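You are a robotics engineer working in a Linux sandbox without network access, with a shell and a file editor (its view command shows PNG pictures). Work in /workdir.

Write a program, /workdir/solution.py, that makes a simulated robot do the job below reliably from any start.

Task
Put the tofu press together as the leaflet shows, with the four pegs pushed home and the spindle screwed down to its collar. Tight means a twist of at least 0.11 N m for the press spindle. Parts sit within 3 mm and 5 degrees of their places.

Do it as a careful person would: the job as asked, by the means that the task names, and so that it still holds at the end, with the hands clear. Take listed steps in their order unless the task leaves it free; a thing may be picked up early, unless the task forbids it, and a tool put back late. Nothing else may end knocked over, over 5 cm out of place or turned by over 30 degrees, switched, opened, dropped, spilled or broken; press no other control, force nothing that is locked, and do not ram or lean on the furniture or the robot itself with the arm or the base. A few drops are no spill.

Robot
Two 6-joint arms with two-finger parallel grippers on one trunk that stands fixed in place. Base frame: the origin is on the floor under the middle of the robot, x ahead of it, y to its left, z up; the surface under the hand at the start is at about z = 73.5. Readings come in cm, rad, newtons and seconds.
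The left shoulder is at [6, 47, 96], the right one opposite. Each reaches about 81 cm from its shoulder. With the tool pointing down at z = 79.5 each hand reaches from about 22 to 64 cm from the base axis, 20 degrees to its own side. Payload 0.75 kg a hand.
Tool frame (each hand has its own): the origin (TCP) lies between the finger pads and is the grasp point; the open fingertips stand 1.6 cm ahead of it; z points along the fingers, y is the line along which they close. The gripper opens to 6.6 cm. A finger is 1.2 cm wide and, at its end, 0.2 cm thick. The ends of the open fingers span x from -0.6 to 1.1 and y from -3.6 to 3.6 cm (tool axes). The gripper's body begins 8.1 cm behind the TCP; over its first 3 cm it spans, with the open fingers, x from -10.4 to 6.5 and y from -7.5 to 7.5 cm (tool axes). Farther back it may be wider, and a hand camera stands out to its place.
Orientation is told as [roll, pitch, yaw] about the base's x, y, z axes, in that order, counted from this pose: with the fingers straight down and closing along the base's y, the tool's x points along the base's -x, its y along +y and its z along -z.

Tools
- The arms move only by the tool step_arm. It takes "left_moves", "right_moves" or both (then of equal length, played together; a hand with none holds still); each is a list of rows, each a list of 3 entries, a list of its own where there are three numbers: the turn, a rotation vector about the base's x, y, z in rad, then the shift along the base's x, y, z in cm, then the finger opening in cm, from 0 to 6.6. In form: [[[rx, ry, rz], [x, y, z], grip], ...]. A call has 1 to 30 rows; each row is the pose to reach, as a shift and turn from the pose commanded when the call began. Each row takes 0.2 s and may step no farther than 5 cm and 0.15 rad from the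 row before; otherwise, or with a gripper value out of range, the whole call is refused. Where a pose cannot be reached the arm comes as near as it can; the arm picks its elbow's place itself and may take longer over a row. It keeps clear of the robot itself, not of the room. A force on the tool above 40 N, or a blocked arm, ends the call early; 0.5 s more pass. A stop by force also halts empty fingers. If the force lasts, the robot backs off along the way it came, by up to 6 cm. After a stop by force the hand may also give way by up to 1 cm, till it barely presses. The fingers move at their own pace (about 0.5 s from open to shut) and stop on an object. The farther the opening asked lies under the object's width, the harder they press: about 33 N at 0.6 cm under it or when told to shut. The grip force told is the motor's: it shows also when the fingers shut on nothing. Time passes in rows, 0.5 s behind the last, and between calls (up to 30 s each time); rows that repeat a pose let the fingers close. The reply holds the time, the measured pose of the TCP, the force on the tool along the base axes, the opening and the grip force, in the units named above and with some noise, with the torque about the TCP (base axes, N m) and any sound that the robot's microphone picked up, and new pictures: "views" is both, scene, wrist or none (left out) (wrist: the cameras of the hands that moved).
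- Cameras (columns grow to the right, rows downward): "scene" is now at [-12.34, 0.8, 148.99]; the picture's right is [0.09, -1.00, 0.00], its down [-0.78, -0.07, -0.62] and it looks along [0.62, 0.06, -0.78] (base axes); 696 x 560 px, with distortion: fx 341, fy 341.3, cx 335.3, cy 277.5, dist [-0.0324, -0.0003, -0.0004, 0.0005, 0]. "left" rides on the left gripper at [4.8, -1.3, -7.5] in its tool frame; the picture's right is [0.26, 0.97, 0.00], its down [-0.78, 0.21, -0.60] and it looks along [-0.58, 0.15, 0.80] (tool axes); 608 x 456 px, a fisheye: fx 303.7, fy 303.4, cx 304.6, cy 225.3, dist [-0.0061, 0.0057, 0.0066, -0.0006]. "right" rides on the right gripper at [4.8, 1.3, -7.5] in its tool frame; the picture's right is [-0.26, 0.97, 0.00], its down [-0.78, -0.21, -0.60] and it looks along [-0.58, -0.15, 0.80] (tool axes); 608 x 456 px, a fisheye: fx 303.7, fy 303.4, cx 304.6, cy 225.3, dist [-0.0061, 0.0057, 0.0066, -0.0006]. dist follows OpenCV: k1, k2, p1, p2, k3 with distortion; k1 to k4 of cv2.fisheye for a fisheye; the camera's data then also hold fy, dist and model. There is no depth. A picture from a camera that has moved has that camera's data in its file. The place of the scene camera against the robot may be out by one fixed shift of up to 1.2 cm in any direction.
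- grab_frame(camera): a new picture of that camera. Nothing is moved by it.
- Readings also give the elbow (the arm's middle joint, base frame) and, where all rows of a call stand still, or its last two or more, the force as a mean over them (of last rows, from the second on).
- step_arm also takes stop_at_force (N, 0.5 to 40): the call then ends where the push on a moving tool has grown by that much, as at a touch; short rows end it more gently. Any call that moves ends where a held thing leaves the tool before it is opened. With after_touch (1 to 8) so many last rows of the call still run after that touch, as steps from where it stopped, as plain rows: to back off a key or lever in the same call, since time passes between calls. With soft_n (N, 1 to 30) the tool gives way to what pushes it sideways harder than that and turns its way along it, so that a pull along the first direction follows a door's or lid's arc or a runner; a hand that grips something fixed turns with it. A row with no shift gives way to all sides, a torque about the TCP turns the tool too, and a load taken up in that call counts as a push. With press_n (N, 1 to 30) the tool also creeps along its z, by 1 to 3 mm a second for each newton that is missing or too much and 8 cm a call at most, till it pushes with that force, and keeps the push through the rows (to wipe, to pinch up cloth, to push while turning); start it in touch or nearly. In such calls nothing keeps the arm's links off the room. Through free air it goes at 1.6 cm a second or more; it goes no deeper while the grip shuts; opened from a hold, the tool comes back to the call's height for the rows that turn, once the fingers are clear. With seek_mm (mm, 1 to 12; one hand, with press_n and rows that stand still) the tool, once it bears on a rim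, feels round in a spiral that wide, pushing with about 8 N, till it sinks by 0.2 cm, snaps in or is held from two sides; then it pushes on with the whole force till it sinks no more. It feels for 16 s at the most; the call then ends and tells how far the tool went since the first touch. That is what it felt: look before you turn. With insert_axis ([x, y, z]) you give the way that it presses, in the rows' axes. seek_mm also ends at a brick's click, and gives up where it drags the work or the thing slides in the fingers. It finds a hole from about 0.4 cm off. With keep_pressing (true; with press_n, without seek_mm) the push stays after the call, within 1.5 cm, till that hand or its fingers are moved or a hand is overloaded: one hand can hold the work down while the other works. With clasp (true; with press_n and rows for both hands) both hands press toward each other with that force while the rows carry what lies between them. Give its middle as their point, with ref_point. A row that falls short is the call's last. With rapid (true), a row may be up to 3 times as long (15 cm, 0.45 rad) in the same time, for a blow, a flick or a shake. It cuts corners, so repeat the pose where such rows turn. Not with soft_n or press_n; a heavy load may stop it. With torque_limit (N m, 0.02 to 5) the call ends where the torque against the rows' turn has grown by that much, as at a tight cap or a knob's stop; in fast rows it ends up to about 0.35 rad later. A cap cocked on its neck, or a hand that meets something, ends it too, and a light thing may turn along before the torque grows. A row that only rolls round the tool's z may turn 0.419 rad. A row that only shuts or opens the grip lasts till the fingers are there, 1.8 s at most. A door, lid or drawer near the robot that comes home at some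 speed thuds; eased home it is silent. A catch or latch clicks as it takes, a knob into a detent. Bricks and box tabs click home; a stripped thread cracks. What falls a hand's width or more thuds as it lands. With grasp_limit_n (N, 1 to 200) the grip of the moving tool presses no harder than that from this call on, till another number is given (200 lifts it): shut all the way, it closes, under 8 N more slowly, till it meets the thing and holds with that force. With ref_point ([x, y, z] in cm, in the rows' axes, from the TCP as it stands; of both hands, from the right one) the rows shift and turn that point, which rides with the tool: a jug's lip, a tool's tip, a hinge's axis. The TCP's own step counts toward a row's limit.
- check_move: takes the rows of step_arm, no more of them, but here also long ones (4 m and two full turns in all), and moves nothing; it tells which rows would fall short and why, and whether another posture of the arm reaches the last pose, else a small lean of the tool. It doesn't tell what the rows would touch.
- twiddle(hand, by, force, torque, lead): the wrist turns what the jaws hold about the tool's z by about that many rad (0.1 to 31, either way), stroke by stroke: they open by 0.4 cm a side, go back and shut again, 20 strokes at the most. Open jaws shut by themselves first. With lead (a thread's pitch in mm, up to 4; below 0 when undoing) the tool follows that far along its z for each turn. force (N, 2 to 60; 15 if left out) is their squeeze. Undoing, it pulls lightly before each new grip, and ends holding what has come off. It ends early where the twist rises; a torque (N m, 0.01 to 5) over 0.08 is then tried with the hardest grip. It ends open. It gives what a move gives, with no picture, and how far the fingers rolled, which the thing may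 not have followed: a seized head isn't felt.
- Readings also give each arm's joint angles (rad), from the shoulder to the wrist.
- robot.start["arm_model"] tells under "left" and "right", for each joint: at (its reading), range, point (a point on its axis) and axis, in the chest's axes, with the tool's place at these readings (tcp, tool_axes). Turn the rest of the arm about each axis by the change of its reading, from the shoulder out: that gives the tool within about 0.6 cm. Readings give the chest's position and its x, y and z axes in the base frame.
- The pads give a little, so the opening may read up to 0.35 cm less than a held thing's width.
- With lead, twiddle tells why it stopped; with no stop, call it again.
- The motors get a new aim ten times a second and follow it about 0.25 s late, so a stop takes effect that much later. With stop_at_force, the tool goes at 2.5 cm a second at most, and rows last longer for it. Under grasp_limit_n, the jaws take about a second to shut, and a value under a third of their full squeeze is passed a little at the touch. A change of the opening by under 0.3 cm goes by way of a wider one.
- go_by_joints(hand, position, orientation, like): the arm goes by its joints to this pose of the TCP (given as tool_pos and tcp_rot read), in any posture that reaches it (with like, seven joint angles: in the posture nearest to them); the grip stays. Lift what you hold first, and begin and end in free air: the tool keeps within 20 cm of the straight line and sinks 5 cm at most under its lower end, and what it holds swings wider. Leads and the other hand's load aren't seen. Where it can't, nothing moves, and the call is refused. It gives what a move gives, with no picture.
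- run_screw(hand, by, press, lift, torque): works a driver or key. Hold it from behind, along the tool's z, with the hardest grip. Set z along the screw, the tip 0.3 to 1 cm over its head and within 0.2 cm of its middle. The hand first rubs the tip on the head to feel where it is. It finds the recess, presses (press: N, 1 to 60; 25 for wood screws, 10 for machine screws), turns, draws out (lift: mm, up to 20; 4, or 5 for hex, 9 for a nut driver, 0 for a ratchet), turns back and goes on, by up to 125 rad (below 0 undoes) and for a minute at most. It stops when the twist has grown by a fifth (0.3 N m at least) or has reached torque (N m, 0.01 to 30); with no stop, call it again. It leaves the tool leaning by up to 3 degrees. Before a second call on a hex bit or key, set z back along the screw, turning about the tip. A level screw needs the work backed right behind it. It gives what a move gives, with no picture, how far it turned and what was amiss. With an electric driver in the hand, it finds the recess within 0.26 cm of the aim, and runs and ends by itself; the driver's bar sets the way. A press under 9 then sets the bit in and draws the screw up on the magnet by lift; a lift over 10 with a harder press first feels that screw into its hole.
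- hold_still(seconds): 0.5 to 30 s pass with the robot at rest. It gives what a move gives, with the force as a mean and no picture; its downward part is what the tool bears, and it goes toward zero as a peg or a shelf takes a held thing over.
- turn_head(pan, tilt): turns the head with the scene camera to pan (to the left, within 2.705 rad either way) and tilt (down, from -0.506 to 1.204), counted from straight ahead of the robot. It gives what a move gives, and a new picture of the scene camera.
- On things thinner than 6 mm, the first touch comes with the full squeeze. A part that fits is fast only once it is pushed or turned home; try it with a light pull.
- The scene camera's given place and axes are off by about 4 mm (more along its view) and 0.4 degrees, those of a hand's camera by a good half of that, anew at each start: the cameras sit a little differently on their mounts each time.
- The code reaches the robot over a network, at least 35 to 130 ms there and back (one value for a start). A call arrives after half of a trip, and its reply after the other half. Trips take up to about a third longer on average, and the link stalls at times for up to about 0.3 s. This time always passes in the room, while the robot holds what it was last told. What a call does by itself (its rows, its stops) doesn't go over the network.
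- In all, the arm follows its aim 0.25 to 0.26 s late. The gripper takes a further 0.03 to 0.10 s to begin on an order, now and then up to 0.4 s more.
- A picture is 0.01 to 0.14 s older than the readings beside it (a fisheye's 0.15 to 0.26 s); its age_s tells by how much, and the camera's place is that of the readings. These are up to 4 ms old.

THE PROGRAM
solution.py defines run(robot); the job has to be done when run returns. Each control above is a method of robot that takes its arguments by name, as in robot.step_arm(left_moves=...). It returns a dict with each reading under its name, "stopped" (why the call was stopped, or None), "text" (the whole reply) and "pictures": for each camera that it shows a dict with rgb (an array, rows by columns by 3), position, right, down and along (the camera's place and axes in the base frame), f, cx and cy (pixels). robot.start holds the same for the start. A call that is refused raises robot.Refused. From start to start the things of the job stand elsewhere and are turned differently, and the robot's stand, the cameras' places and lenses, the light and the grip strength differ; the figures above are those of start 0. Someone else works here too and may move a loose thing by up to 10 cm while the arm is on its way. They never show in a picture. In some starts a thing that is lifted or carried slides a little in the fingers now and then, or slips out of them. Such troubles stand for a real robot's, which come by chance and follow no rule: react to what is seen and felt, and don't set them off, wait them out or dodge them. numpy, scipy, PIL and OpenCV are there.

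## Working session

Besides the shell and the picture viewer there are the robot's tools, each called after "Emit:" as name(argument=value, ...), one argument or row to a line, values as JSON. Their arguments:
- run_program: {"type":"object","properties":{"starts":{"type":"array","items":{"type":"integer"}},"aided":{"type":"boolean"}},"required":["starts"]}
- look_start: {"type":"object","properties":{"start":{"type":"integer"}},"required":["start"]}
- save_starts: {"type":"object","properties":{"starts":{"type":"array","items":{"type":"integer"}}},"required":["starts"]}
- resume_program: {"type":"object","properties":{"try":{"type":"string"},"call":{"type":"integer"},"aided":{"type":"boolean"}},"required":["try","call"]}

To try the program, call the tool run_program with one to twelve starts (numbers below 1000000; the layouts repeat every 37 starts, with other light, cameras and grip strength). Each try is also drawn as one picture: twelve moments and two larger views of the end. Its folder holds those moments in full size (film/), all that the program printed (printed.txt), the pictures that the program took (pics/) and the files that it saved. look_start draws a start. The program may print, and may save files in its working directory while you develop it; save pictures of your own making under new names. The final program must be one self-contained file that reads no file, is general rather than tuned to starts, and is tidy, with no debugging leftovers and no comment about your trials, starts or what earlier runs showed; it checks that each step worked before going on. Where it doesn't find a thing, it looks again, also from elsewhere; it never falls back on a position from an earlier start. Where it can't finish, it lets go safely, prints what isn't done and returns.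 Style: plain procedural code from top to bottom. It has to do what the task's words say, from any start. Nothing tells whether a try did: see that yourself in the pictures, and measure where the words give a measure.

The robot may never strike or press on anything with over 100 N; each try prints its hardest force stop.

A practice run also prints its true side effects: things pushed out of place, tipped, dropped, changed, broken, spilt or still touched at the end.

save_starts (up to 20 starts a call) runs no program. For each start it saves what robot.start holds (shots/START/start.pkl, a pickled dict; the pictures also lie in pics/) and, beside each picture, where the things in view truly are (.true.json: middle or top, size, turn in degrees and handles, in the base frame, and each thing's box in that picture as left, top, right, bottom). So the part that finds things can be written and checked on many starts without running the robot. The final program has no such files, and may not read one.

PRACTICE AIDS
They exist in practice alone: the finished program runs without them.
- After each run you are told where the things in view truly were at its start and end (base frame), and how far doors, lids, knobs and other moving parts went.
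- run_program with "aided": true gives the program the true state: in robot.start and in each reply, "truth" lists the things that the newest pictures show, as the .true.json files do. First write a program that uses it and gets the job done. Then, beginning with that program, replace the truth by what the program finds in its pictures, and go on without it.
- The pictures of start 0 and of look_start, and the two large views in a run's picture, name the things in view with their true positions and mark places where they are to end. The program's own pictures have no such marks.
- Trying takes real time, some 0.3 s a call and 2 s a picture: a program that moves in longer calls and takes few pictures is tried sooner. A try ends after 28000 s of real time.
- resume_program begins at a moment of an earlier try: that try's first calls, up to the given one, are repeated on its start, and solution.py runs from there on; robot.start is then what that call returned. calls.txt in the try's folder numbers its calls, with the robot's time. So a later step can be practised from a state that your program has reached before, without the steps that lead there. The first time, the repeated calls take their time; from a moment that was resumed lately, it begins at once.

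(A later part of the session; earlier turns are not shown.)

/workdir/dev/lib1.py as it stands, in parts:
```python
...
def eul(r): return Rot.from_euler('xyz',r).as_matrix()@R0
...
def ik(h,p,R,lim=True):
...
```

Emit:
run_program(
  starts=[0,3,2,5],
  aided=true,
)

```text
start 0: the program ran to its end; ended at 34 s after 28 calls; force stops 0; side effects: none; picture: runs/006_start0/film.png
truly, at the start (base frame, cm): press bed middle [48.9, 5.1, 77.5], turned -84.0 degrees; long mould side middle [46.0, 43.5, 78.0], turned 0.0 degrees; short mould side middle [46.0, 34.5, 78.0], turned 0.0 degrees; drain slat middle [53.4, -40.0, 75.5], turned 100.0 degrees; press upright middle [60.9, -14.7, 83.5], turned 144.0 degrees; long mould side middle [46.0, 39.0, 78.0], turned 0.0 degrees; short mould side middle [46.0, 30.0, 78.0], turned 0.0 degrees; drain slat middle [49.1, -30.2, 75.5], turned 117.0 degrees; press upright middle [67.3, -19.9, 83.5], turned -73.0 degrees; locking peg middle [34.7, -17.5, 76.4], turned -90.0 degrees; locking peg middle [34.7, -22.5, 76.4], turned -90.0 degrees; locking peg middle [34.7, -27.5, 76.4], turned -90.0 degrees; locking peg middle [34.7, -32.5, 76.4], turned -90.0 degrees; press lid middle [33.8, 2.5, 77.3], turned -90.0 degrees; round pressure block middle [66.6, -26.7, 76.7], turned -118.0 degrees; press beam middle [46.0, 23.0, 75.8], turned 0.0 degrees
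truly, at the end (base frame, cm): press bed middle [48.9, 5.1, 77.5], turned -84.0 degrees; long mould side middle [46.0, 43.5, 78.0], turned 0.0 degrees; short mould side middle [46.0, 34.5, 78.0], turned 0.0 degrees; drain slat middle [53.4, -40.0, 75.5], turned 100.0 degrees; press upright middle [60.9, -14.7, 83.5], turned 144.0 degrees; long mould side middle [46.0, 39.0, 78.0], turned 0.0 degrees; short mould side middle [46.0, 30.0, 78.0], turned 0.0 degrees; drain slat middle [49.1, -30.2, 75.5], turned 117.0 degrees; press upright middle [67.3, -19.9, 83.5], turned -73.0 degrees; locking peg middle [34.7, -17.5, 76.4], turned -90.0 degrees; locking peg middle [34.7, -22.5, 76.4], turned -90.0 degrees; locking peg middle [34.7, -27.5, 76.4], turned -90.0 degrees; locking peg middle [34.7, -32.5, 76.4], turned -90.0 degrees; press lid middle [33.8, 2.5, 77.3], turned -90.0 degrees; round pressure block middle [70.4, -28.0, 76.5], turned -109.0 degrees; press beam middle [46.0, 23.0, 75.8], turned 0.0 degrees
2 vm /workdir/runs/006_start0
bench 0.33942048299999994
skip spindle
skip spindle

start 3: the program ran to its end; ended at 46 s after 38 calls; force stops 0; side effects: none; picture: runs/006_start3/film.png
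truly, at the start (base frame, cm): press bed middle [48.0, 7.5, 77.5], turned -90.0 degrees; long mould side middle [46.0, 48.5, 78.0], turned 0.0 degrees; short mould side middle [46.0, 39.5, 78.0], turned 0.0 degrees; drain slat middle [45.5, -23.1, 75.5], turned 73.0 degrees; press upright middle [31.5, -3.1, 83.5], turned 8.0 degrees; long mould side middle [46.0, 44.0, 78.0], turned 0.0 degrees; short mould side middle [46.0, 35.0, 78.0], turned 0.0 degrees; drain slat middle [31.1, -34.0, 75.5], turned 9.0 degrees; press upright middle [62.8, -32.6, 83.5], turned 167.0 degrees; locking peg middle [34.7, -12.5, 76.4], turned -90.0 degrees; locking peg middle [34.7, -17.5, 76.4], turned -90.0 degrees; locking peg middle [34.7, -22.5, 76.4], turned -90.0 degrees; locking peg middle [34.7, -27.5, 76.4], turned -90.0 degrees; press lid middle [32.3, 11.3, 77.3], turned 103.0 degrees; round pressure block middle [63.5, -10.9, 76.7], turned 20.0 degrees; press beam middle [46.0, 28.0, 75.8], turned 0.0 degrees
truly, at the end (base frame, cm): press bed middle [48.0, 7.5, 77.5], turned -90.0 degrees; long mould side middle [46.0, 48.5, 78.0], turned 0.0 degrees; short mould side middle [46.0, 39.5, 78.0], turned 0.0 degrees; drain slat middle [45.5, -23.1, 75.5], turned 73.0 degrees; press upright middle [31.5, -3.1, 83.5], turned 8.0 degrees; long mould side middle [46.0, 44.0, 78.0], turned 0.0 degrees; short mould side middle [46.0, 35.0, 78.0], turned 0.0 degrees; drain slat middle [31.1, -34.0, 75.5], turned 9.0 degrees; press upright middle [62.8, -32.6, 83.5], turned 167.0 degrees; locking peg middle [34.7, -12.5, 76.4], turned -90.0 degrees; locking peg middle [34.7, -17.5, 76.4], turned -90.0 degrees; locking peg middle [34.7, -22.5, 76.4], turned -90.0 degrees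; locking peg middle [34.7, -27.5, 76.4], turned -90.0 degrees; press lid middle [32.3, 11.3, 77.3], turned 103.0 degrees; round pressure block middle [63.5, -10.9, 76.7], turned 20.0 degrees; press beam middle [46.0, 28.0, 75.8], turned 0.0 degrees
2 vm /workdir/runs/006_start3
bench 0.350899061

start 2: the program ran to its end; ended at 68 s after 82 calls; force stops 0; side effects: none; picture: runs/006_start2/film.png
truly, at the start (base frame, cm): press bed middle [48.0, 2.5, 77.5], turned -90.0 degrees; long mould side middle [46.0, 43.5, 78.0], turned 0.0 degrees; short mould side middle [46.0, 34.5, 78.0], turned 0.0 degrees; drain slat middle [45.0, -18.5, 75.5], turned -90.0 degrees; press upright middle [32.2, -37.9, 83.5], turned 172.0 degrees; long mould side middle [46.0, 39.0, 78.0], turned 0.0 degrees; short mould side middle [46.0, 30.0, 78.0], turned 0.0 degrees; drain slat middle [65.5, -39.0, 75.5], turned -4.0 degrees; press upright middle [67.1, -22.3, 83.5], turned -173.0 degrees; locking peg middle [34.7, -17.5, 76.4], turned -90.0 degrees; locking peg middle [34.7, -22.5, 76.4], turned -90.0 degrees; locking peg middle [34.7, -27.5, 76.4], turned -90.0 degrees; locking peg middle [34.7, -32.5, 76.4], turned -90.0 degrees; press lid middle [33.8, 2.5, 77.3], turned -90.0 degrees; round pressure block middle [37.5, -37.6, 76.7], turned -28.0 degrees; press beam middle [46.0, 23.0, 75.8], turned 0.0 degrees
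truly, at the end (base frame, cm): press bed middle [48.0, 2.5, 77.5], turned -90.0 degrees; long mould side middle [46.0, 43.5, 78.0], turned 0.0 degrees; short mould side middle [46.0, 34.5, 78.0], turned 0.0 degrees; drain slat middle [45.0, -18.5, 75.5], turned -90.0 degrees; press upright middle [32.2, -37.9, 83.5], turned 172.0 degrees; long mould side middle [46.0, 39.0, 78.0], turned 0.0 degrees; short mould side middle [46.0, 30.0, 78.0], turned 0.0 degrees; drain slat middle [65.5, -39.0, 75.5], turned -4.0 degrees; press upright middle [67.1, -22.3, 83.5], turned -173.0 degrees; locking peg middle [34.7, -17.5, 76.4], turned -90.0 degrees; locking peg middle [34.7, -22.5, 76.4], turned -90.0 degrees; locking peg middle [34.7, -27.5, 76.4], turned -90.0 degrees; locking peg middle [34.7, -32.5, 76.4], turned -90.0 degrees; press lid middle [33.8, 2.5, 77.3], turned -90.0 degrees; round pressure block middle [37.5, -37.6, 76.7], turned -28.0 degrees; press beam middle [46.0, 23.0, 75.8], turned 0.0 degrees
2 vm /workdir/runs/006_start2
bench 0.335870508

start 5: the program crashed; ended at 19 s after 11 calls; force stops 0; side effects: none; picture: runs/006_start5/film.png
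truly, at the start (base frame, cm): press bed middle [50.6, -2.0, 77.5], turned 95.0 degrees; long mould side middle [46.0, 43.5, 78.0], turned 0.0 degrees; short mould side middle [46.0, 34.5, 78.0], turned 0.0 degrees; drain slat middle [67.0, -12.5, 75.5], turned 128.0 degrees; press upright middle [48.9, -20.3, 83.5], turned -62.0 degrees; long mould side middle [46.0, 39.0, 78.0], turned 0.0 degrees; short mould side middle [46.0, 30.0, 78.0], turned 0.0 degrees; drain slat middle [37.0, -39.4, 75.5], turned 75.0 degrees; press upright middle [63.5, -33.1, 83.5], turned -33.0 degrees; locking peg middle [34.7, -17.5, 76.4], turned -90.0 degrees; locking peg middle [34.7, -22.5, 76.4], turned -90.0 degrees; locking peg middle [34.7, -27.5, 76.4], turned -90.0 degrees; locking peg middle [34.7, -32.5, 76.4], turned -90.0 degrees; press lid middle [33.8, 2.5, 77.3], turned -90.0 degrees; round pressure block middle [44.2, -29.8, 76.7], turned 11.0 degrees; press beam middle [41.2, 18.8, 75.8], turned -169.0 degrees
truly, at the end (base frame, cm): press bed middle [50.6, -2.0, 77.5], turned 95.0 degrees; long mould side middle [46.0, 43.5, 78.0], turned 0.0 degrees; short mould side middle [46.0, 34.5, 78.0], turned 0.0 degrees; drain slat middle [67.0, -12.5, 75.5], turned 128.0 degrees; press upright middle [48.9, -20.3, 83.5], turned -62.0 degrees; long mould side middle [46.0, 39.0, 78.0], turned 0.0 degrees; short mould side middle [46.0, 30.0, 78.0], turned 0.0 degrees; drain slat middle [37.0, -39.4, 75.5], turned 75.0 degrees; press upright middle [63.5, -33.1, 83.5], turned -33.0 degrees; locking peg middle [34.7, -17.5, 76.4], turned -90.0 degrees; locking peg middle [34.7, -22.5, 76.4], turned -90.0 degrees; locking peg middle [34.7, -27.5, 76.4], turned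 -90.0 degrees; locking peg middle [34.7, -32.5, 76.4], turned -90.0 degrees; press lid middle [33.8, 2.5, 77.3], turned -90.0 degrees; round pressure block middle [44.2, -29.8, 76.7], turned 11.0 degrees; press beam middle [41.2, 18.8, 75.8], turned -169.0 degrees
2 vm /workdir/runs/006_start5
bench 0.333941516
Traceback (most recent call last):
  File "solution.py", line 140, in run
    send(h,[fk(h,q1-w*a) for a in (.05,.05,.03,.02,.012,.006,0)])
    ~~~~^^^^^^^^^^^^^^^^^^^^^^^^^^^^^^^^^^^^^^^^^^^^^^^^^^^^^^^^^
  File "solution.py", line 37, in send
    r=S['robot'].step_arm(**{h+'_moves':rows},**kw)
Refused: row 1 steps farther than a row can; nothing moved
```

```bash
cd /workdir; python3 -c "
import pickle,cv2,numpy as np
d=pickle.load(open('runs/006_start0/data.pkl','rb'))
ims=[cv2.rotate(p['pic']['rgb'][:,:,::-1],cv2.ROTATE_180) for p in d['pics']]
cv2.imwrite('dev/a.png',np.vstack([np.hstack([ims[i] for i in r]) for r in ([2,6,7],[9,11,12])]))
d=pickle.load(open('runs/006_start3/data.pkl','rb'))
ims=[cv2.rotate(p['pic']['rgb'][:,:,::-1],cv2.ROTATE_180) for p in d['pics']]
g=lambda a:(255*(a/255.)**.55).astype(np.uint8)
cv2.imwrite('dev/b.png',g(np.vstack([np.hstack([ims[i] for i in r]) for r in ([1,4,8],[11,12,13])])))
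"
cat > dev/an1.py <<'E'
import sys; sys.path.insert(0,'dev')
from lib1 import *
np.set_printoptions(suppress=True,linewidth=200,precision=1)
d=pickle.load(open('runs/006_start2/data.pkl','rb'))
A=[];B=[]
for i,l in enumerate(d['log'][2:]):
    h=l['h'];r=l['r']
    A.append(ik(h,l['p'],l['R'],False));B.append(ik(h,r[h+'_tool_pos'],eul(r[h+'_tcp_rot']),False))
A=np.array(A);B=np.array(B)
print('cmd',' '.join('%.1f'%x for x in (A-A[0])[:,0]*1000))
for j in range(6): print(j,' '.join('%.1f'%x for x in (B-A[0])[:,j]*1000/[1,1,-1,1.5,1.5,1.5][j]))
E
python3 dev/an1.py
```

```text
cmd 0.0 2.0 4.0 6.0 8.0 10.0 12.0 14.0 16.0 18.0 20.0 22.0 24.0 26.0 28.0 30.0 30.7 31.4 32.1 32.8 33.5 34.2 34.9 35.6 36.3 37.0 37.7 38.4 39.1 39.8 40.5 41.2 41.9 42.6 43.3 44.0 42.0 40.0 38.0 36.0 34.0 32.0 30.0 28.0 26.0 24.0 22.0 20.0 19.3 18.6 17.9 17.2 16.5 15.8 15.1 14.4 13.7 13.0 12.3 11.6 10.9 10.2 9.5 8.8 8.1 7.4 6.7 6.0 6.0 6.0 6.0
0 4.6 4.8 5.7 6.1 10.8 11.5 14.1 15.6 18.5 19.6 21.3 25.3 25.0 27.0 31.0 31.9 33.8 33.8 35.6 36.8 36.9 36.6 38.3 38.3 40.7 40.8 41.8 42.2 42.7 42.1 42.3 42.1 42.5 45.7 46.0 46.6 46.2 46.7 46.4 46.5 45.9 46.3 44.0 43.9 41.2 38.1 34.0 33.5 33.4 31.0 30.9 30.6 30.5 29.8 29.6 29.5 29.3 28.2 25.9 25.0 24.9 24.4 24.3 23.8 22.8 21.5 19.0 19.0 18.7 18.7 18.5
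1 -11.7 -10.0 -8.0 -5.9 -2.9 -1.0 -0.5 7.0 7.4 9.7 11.8 12.1 13.0 14.5 16.5 20.6 21.9 22.1 22.9 23.6 23.8 23.7 23.9 29.3 30.1 30.3 30.8 31.0 32.7 32.6 32.8 32.5 33.6 33.2 33.2 34.6 37.9 38.1 39.0 38.8 36.7 38.3 38.1 37.0 38.2 38.8 38.0 37.0 36.6 36.3 36.6 36.4 36.2 35.7 35.3 33.8 30.7 29.8 30.3 30.2 29.8 28.6 28.2 27.4 25.6 23.4 22.1 22.0 21.6 21.4 20.9
2 -25.8 -24.3 -22.9 -20.0 -15.7 -14.6 -13.6 -2.1 -1.1 1.0 1.4 1.9 1.5 4.6 5.6 8.2 11.1 10.9 12.2 11.9 12.3 11.8 12.9 23.1 24.9 25.3 24.4 24.8 26.4 26.2 26.7 26.3 27.3 27.2 27.2 27.0 32.4 32.8 35.1 34.4 30.2 32.3 31.1 27.9 26.8 26.5 24.3 17.5 17.2 17.0 17.8 17.9 17.5 15.9 15.6 12.3 5.3 4.6 5.9 6.0 5.7 6.1 5.8 2.5 0.8 -1.2 -0.6 -0.5 -2.1 -2.0 -2.2
3 -15.6 -15.7 -17.7 -11.2 -13.2 -8.2 -9.2 -7.4 -3.9 -2.7 -1.6 -1.4 6.5 5.5 6.1 11.6 9.6 9.6 9.1 15.0 14.9 14.1 13.6 14.7 14.3 14.3 14.0 13.9 20.8 22.8 22.8 23.2 23.4 23.1 23.0 22.9 24.7 17.4 18.2 18.8 16.1 10.6 11.3 6.5 4.9 4.5 4.7 0.5 0.6 1.1 -3.6 -3.6 -3.5 -3.9 -3.8 -8.4 -8.6 -8.6 -8.9 -8.6 -8.6 -13.3 -13.2 -13.6 -13.3 -12.7 -11.3 -11.3 -15.7 -16.4 -16.4
4 2.5 2.4 2.5 4.9 7.7 8.2 9.2 17.9 18.5 19.8 23.4 23.4 22.9 29.2 28.5 30.3 32.6 32.3 32.6 32.6 32.7 32.4 32.9 40.8 41.3 41.4 40.4 40.5 41.7 41.1 41.3 40.0 43.2 43.2 43.2 46.6 48.2 48.1 42.6 41.1 37.1 37.3 36.8 33.9 33.2 31.3 29.2 23.2 23.3 22.8 22.2 22.4 22.3 21.5 21.5 19.5 12.2 13.0 13.6 13.8 13.8 14.6 14.6 8.3 8.4 7.2 8.6 8.8 6.3 6.4 6.6
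5 16.5 16.6 19.8 19.8 24.1 26.7 29.1 29.5 34.6 34.4 36.1 39.1 37.9 41.3 43.4 44.8 46.1 46.0 47.6 50.0 50.2 50.5 51.9 51.6 54.7 54.8 55.5 55.9 57.4 55.7 55.9 54.8 55.7 58.6 58.8 60.8 59.5 62.6 59.0 55.4 54.1 56.1 54.2 54.6 49.5 47.1 43.0 42.2 42.0 40.8 40.9 40.6 40.5 41.5 41.4 41.2 41.1 39.2 37.9 37.2 37.1 36.9 36.8 35.4 34.6 33.3 29.7 29.7 29.4 31.1 31.0
```

View /workdir/dev/a.png

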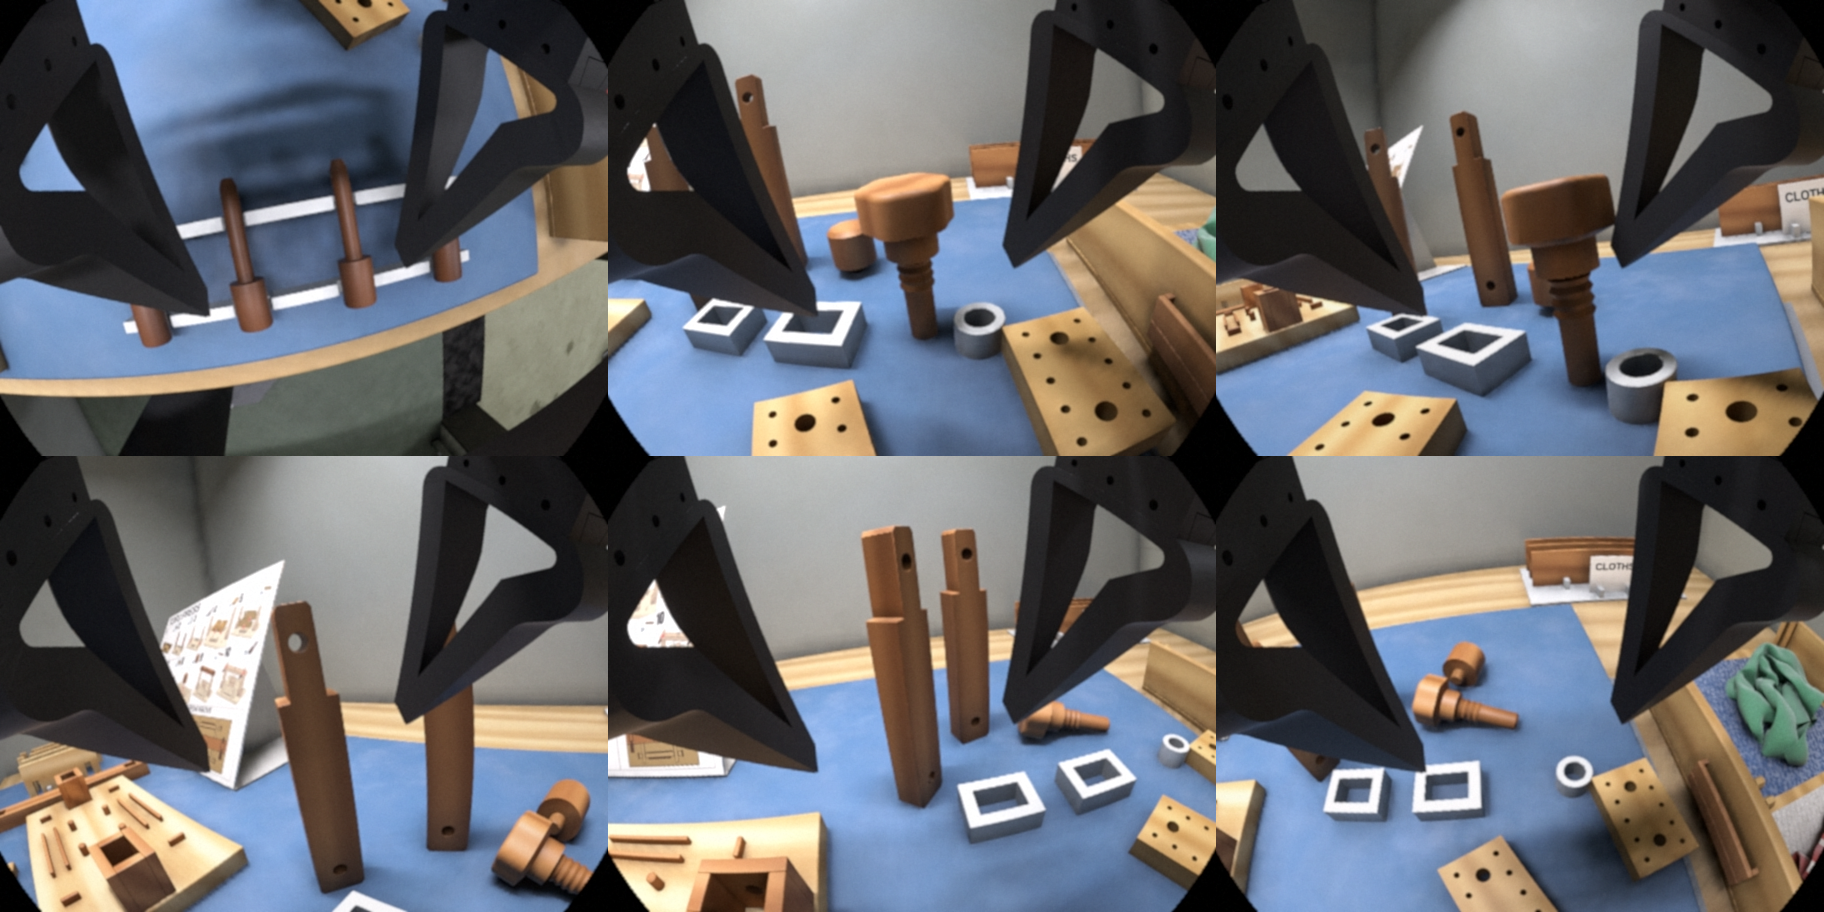

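View /workdir/dev/b.png

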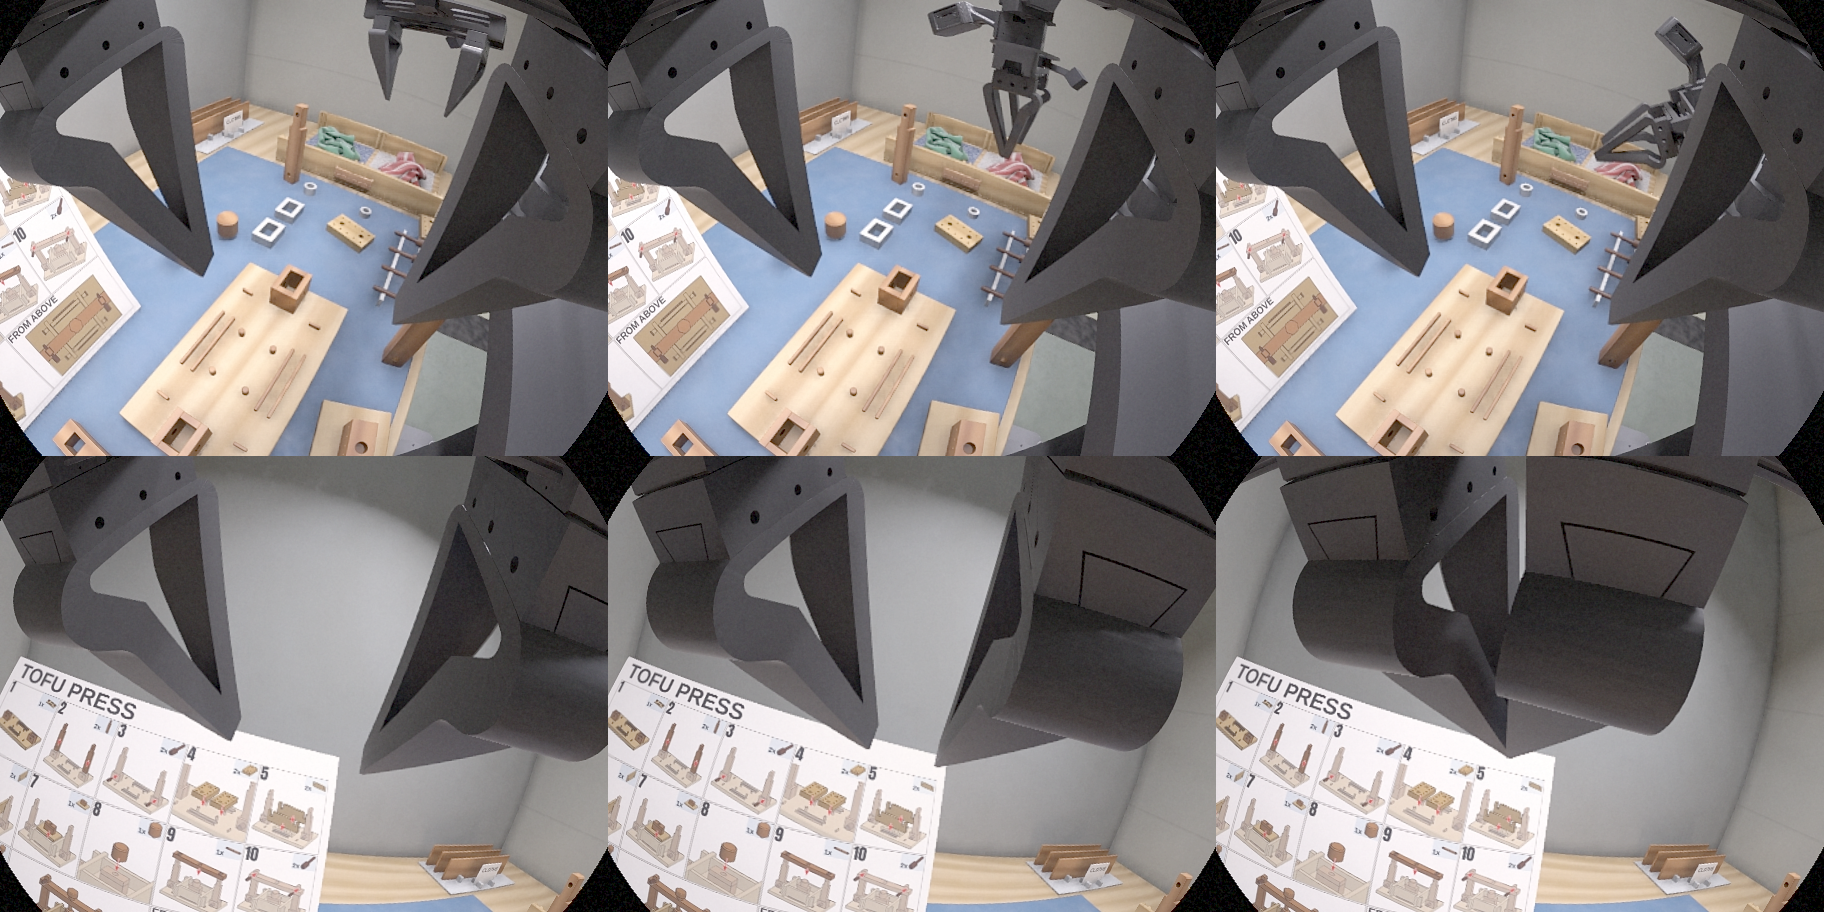

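```bash
cd /workdir; cat > dev/an1.py <<'E'
import sys; sys.path.insert(0,'dev')
from lib1 import *
np.set_printoptions(suppress=True,linewidth=200,precision=1)
d=pickle.load(open('runs/006_start2/data.pkl','rb'))
A=[];B=[]
for i,l in enumerate(d['log'][2:]):
    h=l['h'];r=l['r']
    A.append(np.r_[(np.array(r[h+'_tool_pos'])-l['p'])*10,Rot.from_matrix(eul(r[h+'_tcp_rot'])@l['R'].T).as_rotvec()*1000]);B.append(l['p']*10)
A=np.array(A);B=np.array(B)
print(B[20]-B[19])
for j in range(6): print(j,' '.join('%.1f'%x for x in A[:,j]))
E
python3 dev/an1.py
```

```text
[ 0.4  0.4 -0.2]
0 -5.7 -6.5 -7.3 -7.2 -6.5 -6.4 -6.6 -6.4 -5.7 -6.1 -7.0 -6.4 -6.3 -7.3 -6.5 -6.3 -6.2 -6.5 -6.1 -5.2 -5.4 -6.1 -5.7 -5.6 -4.9 -5.1 -5.2 -5.3 -4.4 -4.6 -4.8 -5.0 -5.6 -4.8 -5.1 -6.0 -4.2 -4.1 -1.5 -0.2 0.1 0.7 0.9 1.0 0.6 0.6 0.0 -0.0 0.3 -0.2 -0.3 -0.0 0.2 0.1 0.4 -0.3 0.1 -0.2 -0.6 -0.6 -0.3 -0.8 -0.6 0.1 -0.1 -0.3 -0.7 -0.3 -1.0 -1.1 -1.2
1 5.0 3.6 2.3 2.2 2.4 2.2 1.9 1.3 1.7 1.1 1.4 1.8 1.6 1.8 2.0 2.1 2.0 1.6 1.6 2.7 2.3 1.6 1.7 1.2 1.5 1.0 1.0 0.6 1.5 1.0 0.6 -0.1 0.2 1.0 0.7 1.3 2.1 2.4 2.1 3.4 3.8 4.1 4.7 5.1 5.2 4.8 4.4 4.9 5.4 4.8 4.2 4.6 5.0 5.2 5.7 5.5 5.6 5.9 5.2 5.3 5.7 5.3 5.7 5.2 5.5 5.6 5.3 5.7 4.7 4.6 4.6
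2 -2.9 -2.7 -2.7 -2.5 -2.4 -2.4 -1.8 -2.4 -1.6 -1.7 -2.5 -1.9 -1.8 -1.6 -1.6 -2.5 -2.3 -2.3 -2.1 -2.3 -2.1 -2.0 -1.6 -1.6 -1.3 -1.1 -1.4 -1.2 -1.4 -1.1 -0.9 -0.5 -0.9 -0.5 -0.3 -1.2 -1.9 -2.6 -2.4 -3.0 -3.5 -4.4 -5.2 -6.1 -7.8 -8.7 -9.4 -11.2 -11.3 -11.3 -11.5 -11.6 -11.8 -12.2 -12.3 -12.6 -12.8 -12.8 -12.9 -13.0 -13.1 -12.7 -12.8 -13.0 -12.8 -12.3 -11.8 -11.9 -12.0 -11.9 -11.7
3 5.2 0.1 -4.9 -1.5 -4.6 -2.5 -6.9 -3.2 -2.5 -4.8 -3.1 -6.7 -4.1 -3.0 -6.7 -2.7 -4.5 -6.3 -8.1 -2.2 -4.0 -6.4 -8.2 -3.8 -4.8 -6.6 -8.4 -10.1 -2.9 -4.0 -5.8 -9.0 -6.6 -7.7 -9.4 -5.7 0.8 -0.3 -2.9 0.0 -1.1 -0.9 4.1 2.9 5.1 7.4 9.7 7.8 9.5 10.6 6.8 8.5 10.3 12.1 13.8 10.0 6.4 8.1 9.1 10.9 12.6 9.4 11.2 6.9 8.7 9.1 10.8 12.6 6.3 6.3 6.3
4 21.8 22.6 24.7 21.0 24.0 20.0 21.4 26.4 22.1 23.0 27.0 26.4 20.0 25.9 25.2 22.9 25.8 26.0 26.2 20.7 20.8 21.7 21.8 25.8 25.3 25.5 25.6 25.8 20.2 18.4 18.5 17.2 20.3 19.8 20.0 24.5 22.8 28.2 21.2 20.0 19.8 23.9 23.3 25.8 29.2 28.5 27.7 29.3 29.1 28.1 31.6 31.4 31.2 30.9 30.7 34.1 29.2 30.4 30.8 30.5 30.3 34.4 34.1 29.8 29.6 27.8 27.6 27.3 30.1 30.1 30.1
5 -9.2 -7.4 -8.0 -9.5 -7.7 -11.6 -9.9 -7.6 -12.0 -9.5 -8.7 -7.2 -8.7 -8.5 -6.1 -8.3 -6.4 -5.8 -5.2 -10.2 -9.6 -9.4 -8.8 -7.5 -8.6 -8.0 -7.4 -6.8 -11.6 -10.4 -9.8 -8.2 -8.3 -8.4 -7.8 -8.8 -9.8 -11.4 -9.5 -6.5 -5.9 -6.9 -8.6 -8.7 -5.1 -6.5 -6.9 -6.1 -6.7 -8.3 -6.4 -7.0 -7.6 -10.3 -10.9 -9.0 -10.0 -9.0 -9.9 -10.6 -11.2 -9.3 -9.9 -9.3 -10.0 -10.6 -9.2 -9.8 -7.4 -9.4 -9.4
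```

```bash
cd /workdir
cat > dev/vis0.py <<'E'
import numpy as np, cv2
from scipy.spatial.transform import Rotation as Rot
from cam import proj as _proj
MAT,PALE,RED,DARK,WHITE,BLACK=1,2,3,4,5,6
def Rz(a): c,s=np.cos(a),np.sin(a); return np.array([[c,-s,0],[s,c,0],[0,0,1.]])
def Ry(a): c,s=np.cos(a),np.sin(a); return np.array([[c,0,s],[0,1.,0],[-s,0,c]])
def Rx(a): c,s=np.cos(a),np.sin(a); return np.array([[1.,0,0],[0,c,-s],[0,s,c]])
def pose(p=(0,0,0),R=np.eye(3)):
    T=np.eye(4);T[:3,:3]=R;T[:3,3]=p;return T
def inv(T): return pose(-T[:3,:3].T@T[:3,3],T[:3,:3].T)
def at(T,X): return np.asarray(X,float)@T[:3,:3].T+T[:3,3]
def expm(d): return pose(d[:3],cv2.Rodrigues(np.array(d[3:],float))[0])
def logm(T): return np.r_[T[:3,3],Rot.from_matrix(T[:3,:3]).as_rotvec()]
def box(x,y,z0,z1,sx,sy,mat,turn=0.): return (pose((x,y,(z0+z1)/2),Rz(turn)),np.array([sx/2,sy/2,(z1-z0)/2]),False,mat)
def post(x,y,z0,z1,r,mat): return (pose((x,y,(z0+z1)/2)),np.array([r,r,(z1-z0)/2]),True,mat)
def ring(c,r,R=np.eye(3)):
    n=max(8,int(r*22)); a=np.arange(n)*2*np.pi/n; z=0*a
    return np.c_[np.cos(a),np.sin(a),z]*r@R.T+c,np.c_[-np.sin(a),np.cos(a),z]@R.T
def inside(solids,X):
    m=np.zeros(len(X),int)
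    for T,h,rnd,mat in solids:
        u=np.abs(at(inv(T),X))/h
        m[(u.max(1)<=1)&((not rnd)|(np.hypot(u[:,0],u[:,1])<=1))]=mat
    return m
def shape(solids,rings=(),step=.35):
    P,D=[r[0] for r in rings],[r[1] for r in rings]
    for T,h,rnd,mat in solids:
        E=[]
        if rnd:
            for s in(-1,1):
                p,d=ring((0,0,s*h[2]),h[0]); E.append((p,d,p*[1,1,0]/h[0],p*[0,0,1]/h[2]))
        else:
            I=np.eye(3)
            for k in range(3):
                i,j=(k+1)%3,(k+2)%3; n=int(np.clip(2*h[k]/step,1,30)); u=((np.arange(n)+.5)/n*2-1)[:,None]*h[k]
                for a in(-1,1):
                    for b in(-1,1): E.append((u*I[k]+a*h[i]*I[i]+b*h[j]*I[j],0*u+I[k],0*u+a*I[i],0*u+b*I[j]))
        p,d,a,b=(np.vstack(e) for e in zip(*E))
        m=np.array([inside(solids,at(T,p+.01*(u*a+v*b))) for u,v in((1,1),(1,-1),(-1,1))])
        k=(m!=mat).all(0)
        P.append(at(T,p[k]));D.append(d[k]@T[:3,:3].T)
    return dict(solids=solids,P=np.vstack(P),D=np.vstack(D),T=np.array([s[0] for s in solids]),h=np.array([s[1] for s in solids]),
                rnd=np.array([s[2] for s in solids]),mat=np.array([s[3] for s in solids]))
I3=np.eye(3);Z3=np.zeros(3)
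def pix(pic,Y): return _proj(pic,Y,I3,Z3)
def gather(items):
    """items: (shape, pose in camera frame)"""
    return (np.concatenate([T@s['T'] for s,T in items]),np.concatenate([s['h'] for s,T in items]),np.concatenate([s['rnd'] for s,T in items]),
            np.concatenate([s['mat'] for s,T in items]),np.concatenate([np.full(len(s['h']),i) for i,(s,T) in enumerate(items)]))
def cast(G,V,shrink=0.):
    T,h,rnd,mat,own=G; h=np.maximum(h-shrink,.01); c=T[:,:3,3]; d2=(c*c).sum(1); r2=(h*h).sum(1)
    i,j=np.nonzero(V@c.T>np.where(d2>r2,np.sqrt(np.abs(d2-r2)),-1e9))
    A=T[:,:3,:3]/h[:,None,:]; o=-np.einsum('mi,mij->mj',c,A)[j]; v=np.einsum('ni,nij->nj',V[i],A[j])+1e-12
    a,b=(-1-o)/v,(1-o)/v; lo,hi=np.minimum(a,b),np.maximum(a,b)
    k=rnd[j]; ok,vk=o[k,:2],v[k,:2]; q=(vk*vk).sum(1); m=-(ok*vk).sum(1)/q; s=m*m-((ok*ok).sum(1)-1)/q; s=np.sign(s)*np.sqrt(np.abs(s))
    lo[k,:2]=(m-s)[:,None];hi[k,:2]=(m+s)[:,None]
    t=lo.max(1); k=np.nonzero((t<hi.min(1))&(t>0))[0]; k=k[np.argsort(-t[k])]
    dep=np.full(len(V),1e3); face=np.full(len(V),-3)
    dep[i[k]]=t[k]; face[i[k]]=j[k]*3+lo[k].argmax(1)
    return dep,face
def unit(v): return v/(np.linalg.norm(v,axis=-1,keepdims=True)+1e-12)
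def outline(s,T):
    P,D=[at(T,s['P'])],[s['D']@T[:3,:3].T]
    for S,h in zip(T@s['T'][s['rnd']],s['h'][s['rnd']]):
        e=-S[:3,3]@S[:3,:3]; r=np.hypot(e[0],e[1]); n=max(1,int(h[2]/.15)); z=((np.arange(n)+.5)/n*2-1)*h[2]
        for a in np.arctan2(e[1],e[0])+np.array([-1,1])*np.arccos(min(1,h[0]/r)):
            P.append(at(S,np.c_[0*z+h[0]*np.cos(a),0*z+h[0]*np.sin(a),z]));D.append(np.tile(S[:3,2],(n,1)))
    return np.vstack(P),np.vstack(D)
def prep(pic):
    a=pic['rgb'].astype(np.float32)
    pic['a']=cv2.GaussianBlur(a,(0,0),.6)
    b=cv2.GaussianBlur(a,(0,0),1.2)
    mx=b.max(2);sat=mx-b.min(2)
    m=((mx<75)&(sat<9+.12*mx)).astype(np.uint8)
    m=cv2.morphologyEx(m,cv2.MORPH_OPEN,np.ones((9,9)))
    pic['blk']=cv2.dilate(m,np.ones((11,11)))>0
def samples(pic,items,use=None):
    G=gather(items); L=[(i,)+outline(s,T) for i,(s,T) in enumerate(items) if use is None or use[i]]
    own=np.concatenate([np.full(len(l[1]),l[0]) for l in L]); idx=np.concatenate([np.arange(len(l[1])) for l in L]); P=np.vstack([l[1] for l in L]); D=np.vstack([l[2] for l in L])
    uv=pix(pic,P); H,W=pic['rgb'].shape[:2]; dist=np.linalg.norm(P,axis=1)
    k=np.nonzero((uv[:,0]>4)&(uv[:,0]<W-5)&(uv[:,1]>4)&(uv[:,1]<H-5)&(P[:,2]>.53*dist))[0]
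    k=k[~pic['blk'][uv[k,1].astype(int),uv[k,0].astype(int)]]
    k=k[cast(G,P[k]/dist[k,None],.01)[0]>dist[k]-.005]
    P,D,uv,own,dist,idx=P[k],D[k],uv[k],own[k],dist[k],idx[k]
    V=P/dist[:,None]; N=unit(np.cross(V,D))
    t=pix(pic,P+.01*D)-uv; ln=np.linalg.norm(t,axis=1)*100; t=unit(t); n=np.c_[-t[:,1],t[:,0]]
    g=((pix(pic,P+.01*N)-uv)*n).sum(1)*100; n*=np.sign(g)[:,None]; g=np.abs(g)
    face=np.array([cast(G,unit(P+N*(s/g)[:,None]))[1] for s in(-2.6,-.3,.3,2.6)])
    mat=np.r_[G[3],0][face//3]
    clean=(face[0]==face[1])&(face[2]==face[3])
    return dict(P=P,uv=uv,n=n,t=t,N=N*g[:,None],own=own,mat=mat,face=face,clean=clean,ln=ln,idx=idx)
CH=np.array([[0,0],[-.6,-.27],[.5,.17],[.7,.38],[.55,.36],[0,0],[0,0]])
def candidates(pic,S,L,K=4):
    s=np.arange(-L-3,L+3.01,.5,dtype=np.float32); pr=0
    for o in(-1.2,0,1.2):
        q=((S['uv']+o*S['t'])[:,None]+s[None,:,None]*S['n'][:,None]).astype(np.float32)
        pr=pr+cv2.remap(pic['a'],q[...,0],q[...,1],cv2.INTER_LINEAR,borderMode=cv2.BORDER_REPLICATE)/3
    g=np.sqrt(((pr[:,5:-3]-pr[:,3:-5])**2).sum(2)); lg=np.log(pr+6); ch=lg[...,:1]-lg[...,[2,1]]
    dc=ch[:,8:]-ch[:,:-8]; s=s[4:-4]
    e=CH[S['mat'][3]]-CH[S['mat'][0]]; e[(S['mat'][3]==0)|(S['mat'][0]==0)]=0; e2=(e*e).sum(1)
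    agree=np.where(e2[:,None]>.05,np.clip((dc*e[:,None]).sum(2)/(e2[:,None]+1e-6)*2.5,.05,1),.6)
    st=g/(pr[:,4:-4].mean(2)+25); st=st*st/(st*st+.08**2)*agree
    pk=(g[:,1:-1]>g[:,:-2])&(g[:,1:-1]>=g[:,2:])
    sc=np.where(pk,st[:,1:-1],0); j=np.argsort(-sc,axis=1)[:,:K]; i=np.arange(len(g))[:,None]
    a,b,c=g[i,j],g[i,j+1],g[i,j+2]
    lum=pr.mean(2); S['pol']=(lum[i,j+9]-lum[i,j+1])/(lum[i,j+9]+lum[i,j+1]+1)
    return s[j+1]+.25*np.clip((a-c)/(a-2*b+c-1e-6),-1,1),sc[i,j]
def soft(pos,st,cur,sig):
    r=st*np.exp(-.5*((pos-cur[:,None])/sig)**2); w=r.sum(1)
    return (r*pos).sum(1)/(w+1e-9),w/(w+.15),w
def campose(pic):
    U,_,V=np.linalg.svd(np.array([pic['right'],pic['down'],pic['along']],float).T)
    return pose(pic['position'],U@V)
def draw(pic,S,k=2,res=None):
    im=cv2.resize(pic['rgb'][:,:,::-1],None,fx=k,fy=k,interpolation=cv2.INTER_CUBIC)
    for i,(u,c) in enumerate(zip(S['uv'],S['clean'])):
        cv2.circle(im,tuple(np.round(((u+.5)*k-.5)*16).astype(int)),10,(0,255,0) if c else (0,255,255),-1,cv2.LINE_AA,4)
    return im
E
cat > dev/geo0.py <<'E'
from vis0 import *
G0=dict(pt=1.6,sx=11.8,sw=4.4,sd=3.4,iw=3.2,idp=2.2,ry=5.1,rg=.85,rw=.4,rh=.5,rl=9.,tx=8.9,tw=.4,tl=1.6,th=.5,dx=2.9,dy=2.2,dr=.4,dh=1.,
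 uw=1.8,us=13.2,uh=16.3,ul=2.,ur=.5,bx=11.8,bw=2.,bd=2.2,br=.95,lt=1.,lw=6.,ld=2.6,lr=.7,sy=2.2,sr=.5,hx=1.3,hy1=1.,hy2=3.,hr=.2,
 nx=6.55,nw=1.3,nd=3.,mx=5.05,mw=1.3,md=3.,ph=2.2,pr=.45,kp=1.2,kr=.6,kc=.25,
 z1=3.,z2=4.6,z3=6.,z4=8.2,r1=.65,r2=.85,r3=1.3,af=3.8,st=1.1)
PM=(-1,1)
def build(kind,g):
    g=type('g',(),g)
    if kind=='bed':
        s=[box(0,0,0,g.pt,28,16,PALE)];r=[]
        for a in PM:
            for b in PM:
                s+=[box(a*g.sx+b*(g.sw+g.iw)/4,0,g.pt,5.6,(g.sw-g.iw)/2,g.sd,RED),box(a*g.sx,b*(g.sd+g.idp)/4,g.pt,5.6,g.iw,(g.sd-g.idp)/2,RED),
                    box(0,a*(g.ry+b*g.rg),g.pt,g.pt+g.rh,g.rl,g.rw,RED),box(a*g.tx,b*g.ry,g.pt,g.pt+g.th,g.tw,g.tl,RED),post(a*g.dx,b*g.dy,g.pt,g.pt+g.dh,g.dr,RED)]
                r.append(ring((a*g.sx,b*g.sd/2,g.pt+g.ul),g.ur,Rx(np.pi/2)))
        return shape(s,r)
    if kind=='upright': return shape([box(0,0,0,g.us,3,2,RED),box(0,0,g.us,17.6,g.uw,2,RED)],[ring((0,b,z),g.ur,Rx(np.pi/2)) for b in PM for z in(g.ul,g.uh)])
    if kind=='beam':
        s=[box(0,0,0,2.2,2*g.bx-g.bw,3.6,RED)]
        for a in PM:
            e=14-g.bx-g.bw/2
            s+=[box(a*(14-e/2),0,0,2.2,e,3.6,RED)]+[box(a*g.bx,b*(3.6+g.bd)/4,0,2.2,g.bw,(3.6-g.bd)/2,RED) for b in PM]
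        return shape(s,[ring((0,0,z),g.br) for z in(0,2.2)])
    if kind=='lid': return shape([box(0,0,0,g.lt,11.6,8.6,PALE),box(0,0,g.lt,5.2,g.lw,g.ld,RED)],[ring((0,0,5.2),g.lr)])
    if kind=='slat': return shape([box(0,0,0,1.6,4.6,7.8,PALE)],[ring((0,b*g.sy,1.6),g.sr) for b in PM]+[ring((a*g.hx,b*y,1.6),g.hr) for a in PM for b in PM for y in(g.hy1,g.hy2)])
    if kind=='long':
        e=8.6-g.nx-g.nw/2
        return shape([box(0,0,0,6-g.nd,17.2,g.st,PALE),box(0,0,6-g.nd,6,2*g.nx-g.nw,g.st,PALE)]+[box(a*(8.6-e/2),0,6-g.nd,6,e,g.st,PALE) for a in PM])
    if kind=='short':
        e=7.1-g.mx-g.mw/2
        return shape([box(0,0,g.md,6,14.2,g.st,PALE),box(0,0,0,g.md,2*g.mx-g.mw,g.st,PALE)]+[box(a*(7.1-e/2),0,0,g.md,e,g.st,PALE) for a in PM])
    if kind=='peg': return shape([post(0,0,.5,6.8-g.ph,g.pr,DARK),post(0,0,0,.5,.32,DARK),post(0,0,6.8-g.ph,6.8,.8,DARK)])
    if kind=='block': return shape([post(0,0,0,g.kp,g.kr,RED),post(0,0,g.kp,4-g.kc,1.8,RED),post(0,0,4-g.kc,4,1.8-g.kc,RED)])
    if kind=='spindle': return shape([post(0,0,0,g.z1,g.r1,RED),post(0,0,g.z1,g.z2,g.r2,RED),post(0,0,g.z2,g.z3,g.r3,RED)]+[box(0,0,g.z3,g.z4,g.af/3**.5,g.af,RED,k*np.pi/3) for k in range(3)])
KIND={'press bed':'bed','long mould side':'long','short mould side':'short','drain slat':'slat','press upright':'upright','locking peg':'peg','press lid':'lid','round pressure block':'block','press beam':'beam'}
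def truthpose(t):
    k=KIND[t['name']]; T=pose(t['centre'],Rz(np.radians(t['yaw'])))
    if k=='peg': return k,T@pose(R=Rx(np.pi/2))@pose((0,0,-3.4))
    return k,T@pose((0,0,-t['size'][2]/2))
import json
def truth(s):
    T={}
    for c in ['scene','left','right']:
        for t in json.load(open(f'/workdir/shots/{s%37}/pics/000_{c}.true.json'))['things']: T[(t['name'],tuple(t['centre']))]=t
    return [truthpose(t) for t in T.values()]
def fitcam(pic,C,objs,wide=True):
    C0=C.copy()
    if wide:
        lg=np.log(pic['a']+6); wood=np.tanh((lg[...,0]-lg[...,2])*5); wood[pic['blk']]=0; wood=cv2.GaussianBlur(wood,(0,0),2)
        S=samples(pic,[(s,inv(C)@T) for s,T in objs]); sg=(S['mat'][3]>1)*1.-(S['mat'][0]>1); k=np.nonzero(sg)[0][::2]
        a=S['P'][k]+S['N'][k]*(4*sg[k]/(S['N'][k]**2).sum(1))[:,None]; b=2*S['P'][k]-a
        r=np.arange(-.12,.121,.015); rv=np.stack(np.meshgrid(r,r,r[::2]),-1).reshape(-1,3); R=Rot.from_rotvec(rv).as_matrix()
        piv=np.array([0,-.6,9.]); sc=0
        for X,w in((a,1),(b,-1)):
            uv=pix(pic,(X-piv)@R+piv).astype(np.float32); sc=sc+w*cv2.remap(wood,uv[...,0],uv[...,1],cv2.INTER_LINEAR).sum(1)
        C=C@pose(piv)@pose(R=R[sc.argmax()])@pose(-piv)
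    for L in ((14,10,7,4,3) if wide else (4,3)):
        S=samples(pic,[(s,inv(C)@T) for s,T in objs]); pos,st=candidates(pic,S,L)
        J=-np.c_[S['N'],np.cross(S['P'],S['N'])]; d=np.zeros(6); Pi=np.diag([1,1,1,100,100,100.]); e=logm(inv(C)@C0)
        for sig in np.geomspace(L/2,max(.6,L/6),8):
            y,w,_=soft(pos,st,J@d,sig); w=w*np.where(S['clean'],1,.3 if L>4 else .02)*np.minimum(1,S['ln']*.35/4)
            d=np.linalg.solve((J.T*w)@J/sig**2+Pi,(J.T*w)@y/sig**2+Pi@e)
        C=C@expm(d)
    return C,S,y-J@d,w
E
cat > dev/t1.py <<'E'
import sys; sys.path.insert(0,'/workdir/dev')
from geo0 import *
import pickle,time
SH={k:build(k,G0) for k in set(KIND.values())}
mat=shape([box(48,0,73.5,74.7,300,300,MAT)]); mat['P']=mat['P'][:0];mat['D']=mat['D'][:0]
d=pickle.load(open('runs/005_start2/data.pkl','rb'))
objs=[(SH[k],T) for k,T in truth(2)]+[(mat,np.eye(4))]
ims=[]
for i,p in enumerate(d['pics']):
    pic=p['pic'];prep(pic);C0=campose(pic);t0=time.time()
    C,S,r,w=fitcam(pic,C0,objs,i>0)
    print(i,(C[:3,3]-C0[:3,3]).round(2),np.degrees(Rot.from_matrix(C[:3,:3]@C0[:3,:3].T).as_rotvec()).round(2),len(w),w.sum().round(),np.sqrt((w*r*r).sum()/w.sum()).round(2),round(time.time()-t0,2))
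    ims.append(draw(pic,S))
cv2.imwrite('dev/a.png',np.hstack([ims[6][:700,100:1100],ims[11][100:800,100:1000]]))
E
python3 dev/t1.py
```

```text
0 [-0.72 -0.44  0.58] [ 0.06  0.43 -0.24] 3406 399.0 0.37 0.06
1 [0.69 0.79 0.25] [-3.27 -0.82  1.39] 2244 508.0 0.46 0.26
2 [0.73 0.54 0.34] [-2.94  1.09  0.93] 801 337.0 0.36 0.12
3 [0.46 0.75 0.62] [-2.9   2.23  0.94] 633 351.0 0.3 0.09
4 [0.67 0.62 0.32] [-2.47  1.92  0.56] 1096 450.0 0.45 0.13
5 [0.81 1.05 0.75] [-2.63  2.13 -0.39] 1556 540.0 0.56 0.16
6 [0.95 0.24 0.52] [-0.63  4.27  1.2 ] 1008 325.0 0.62 0.11
7 [0.75 0.43 0.11] [-2.39  2.46 -0.35] 1598 426.0 0.53 0.23
8 [ 0.3   0.48 -0.24] [-1.44  2.53 -0.67] 1325 405.0 0.6 0.14
9 [ 0.35  0.61 -0.34] [0.41 2.45 2.19] 803 343.0 0.52 0.08
10 [ 0.22  0.46 -0.49] [-1.62  3.21  0.86] 1192 351.0 0.68 0.13
11 [1.03 0.51 0.35] [0.12 3.85 1.57] 1234 330.0 0.57 0.13
12 [1.27 0.67 0.65] [-1.77  4.07  0.99] 524 225.0 0.61 0.06
13 [0.83 0.68 0.32] [-1.98  2.3   0.63] 1610 489.0 0.54 0.16
14 [0.89 0.87 0.27] [-1.71  2.22  0.35] 1627 498.0 0.54 0.15
```

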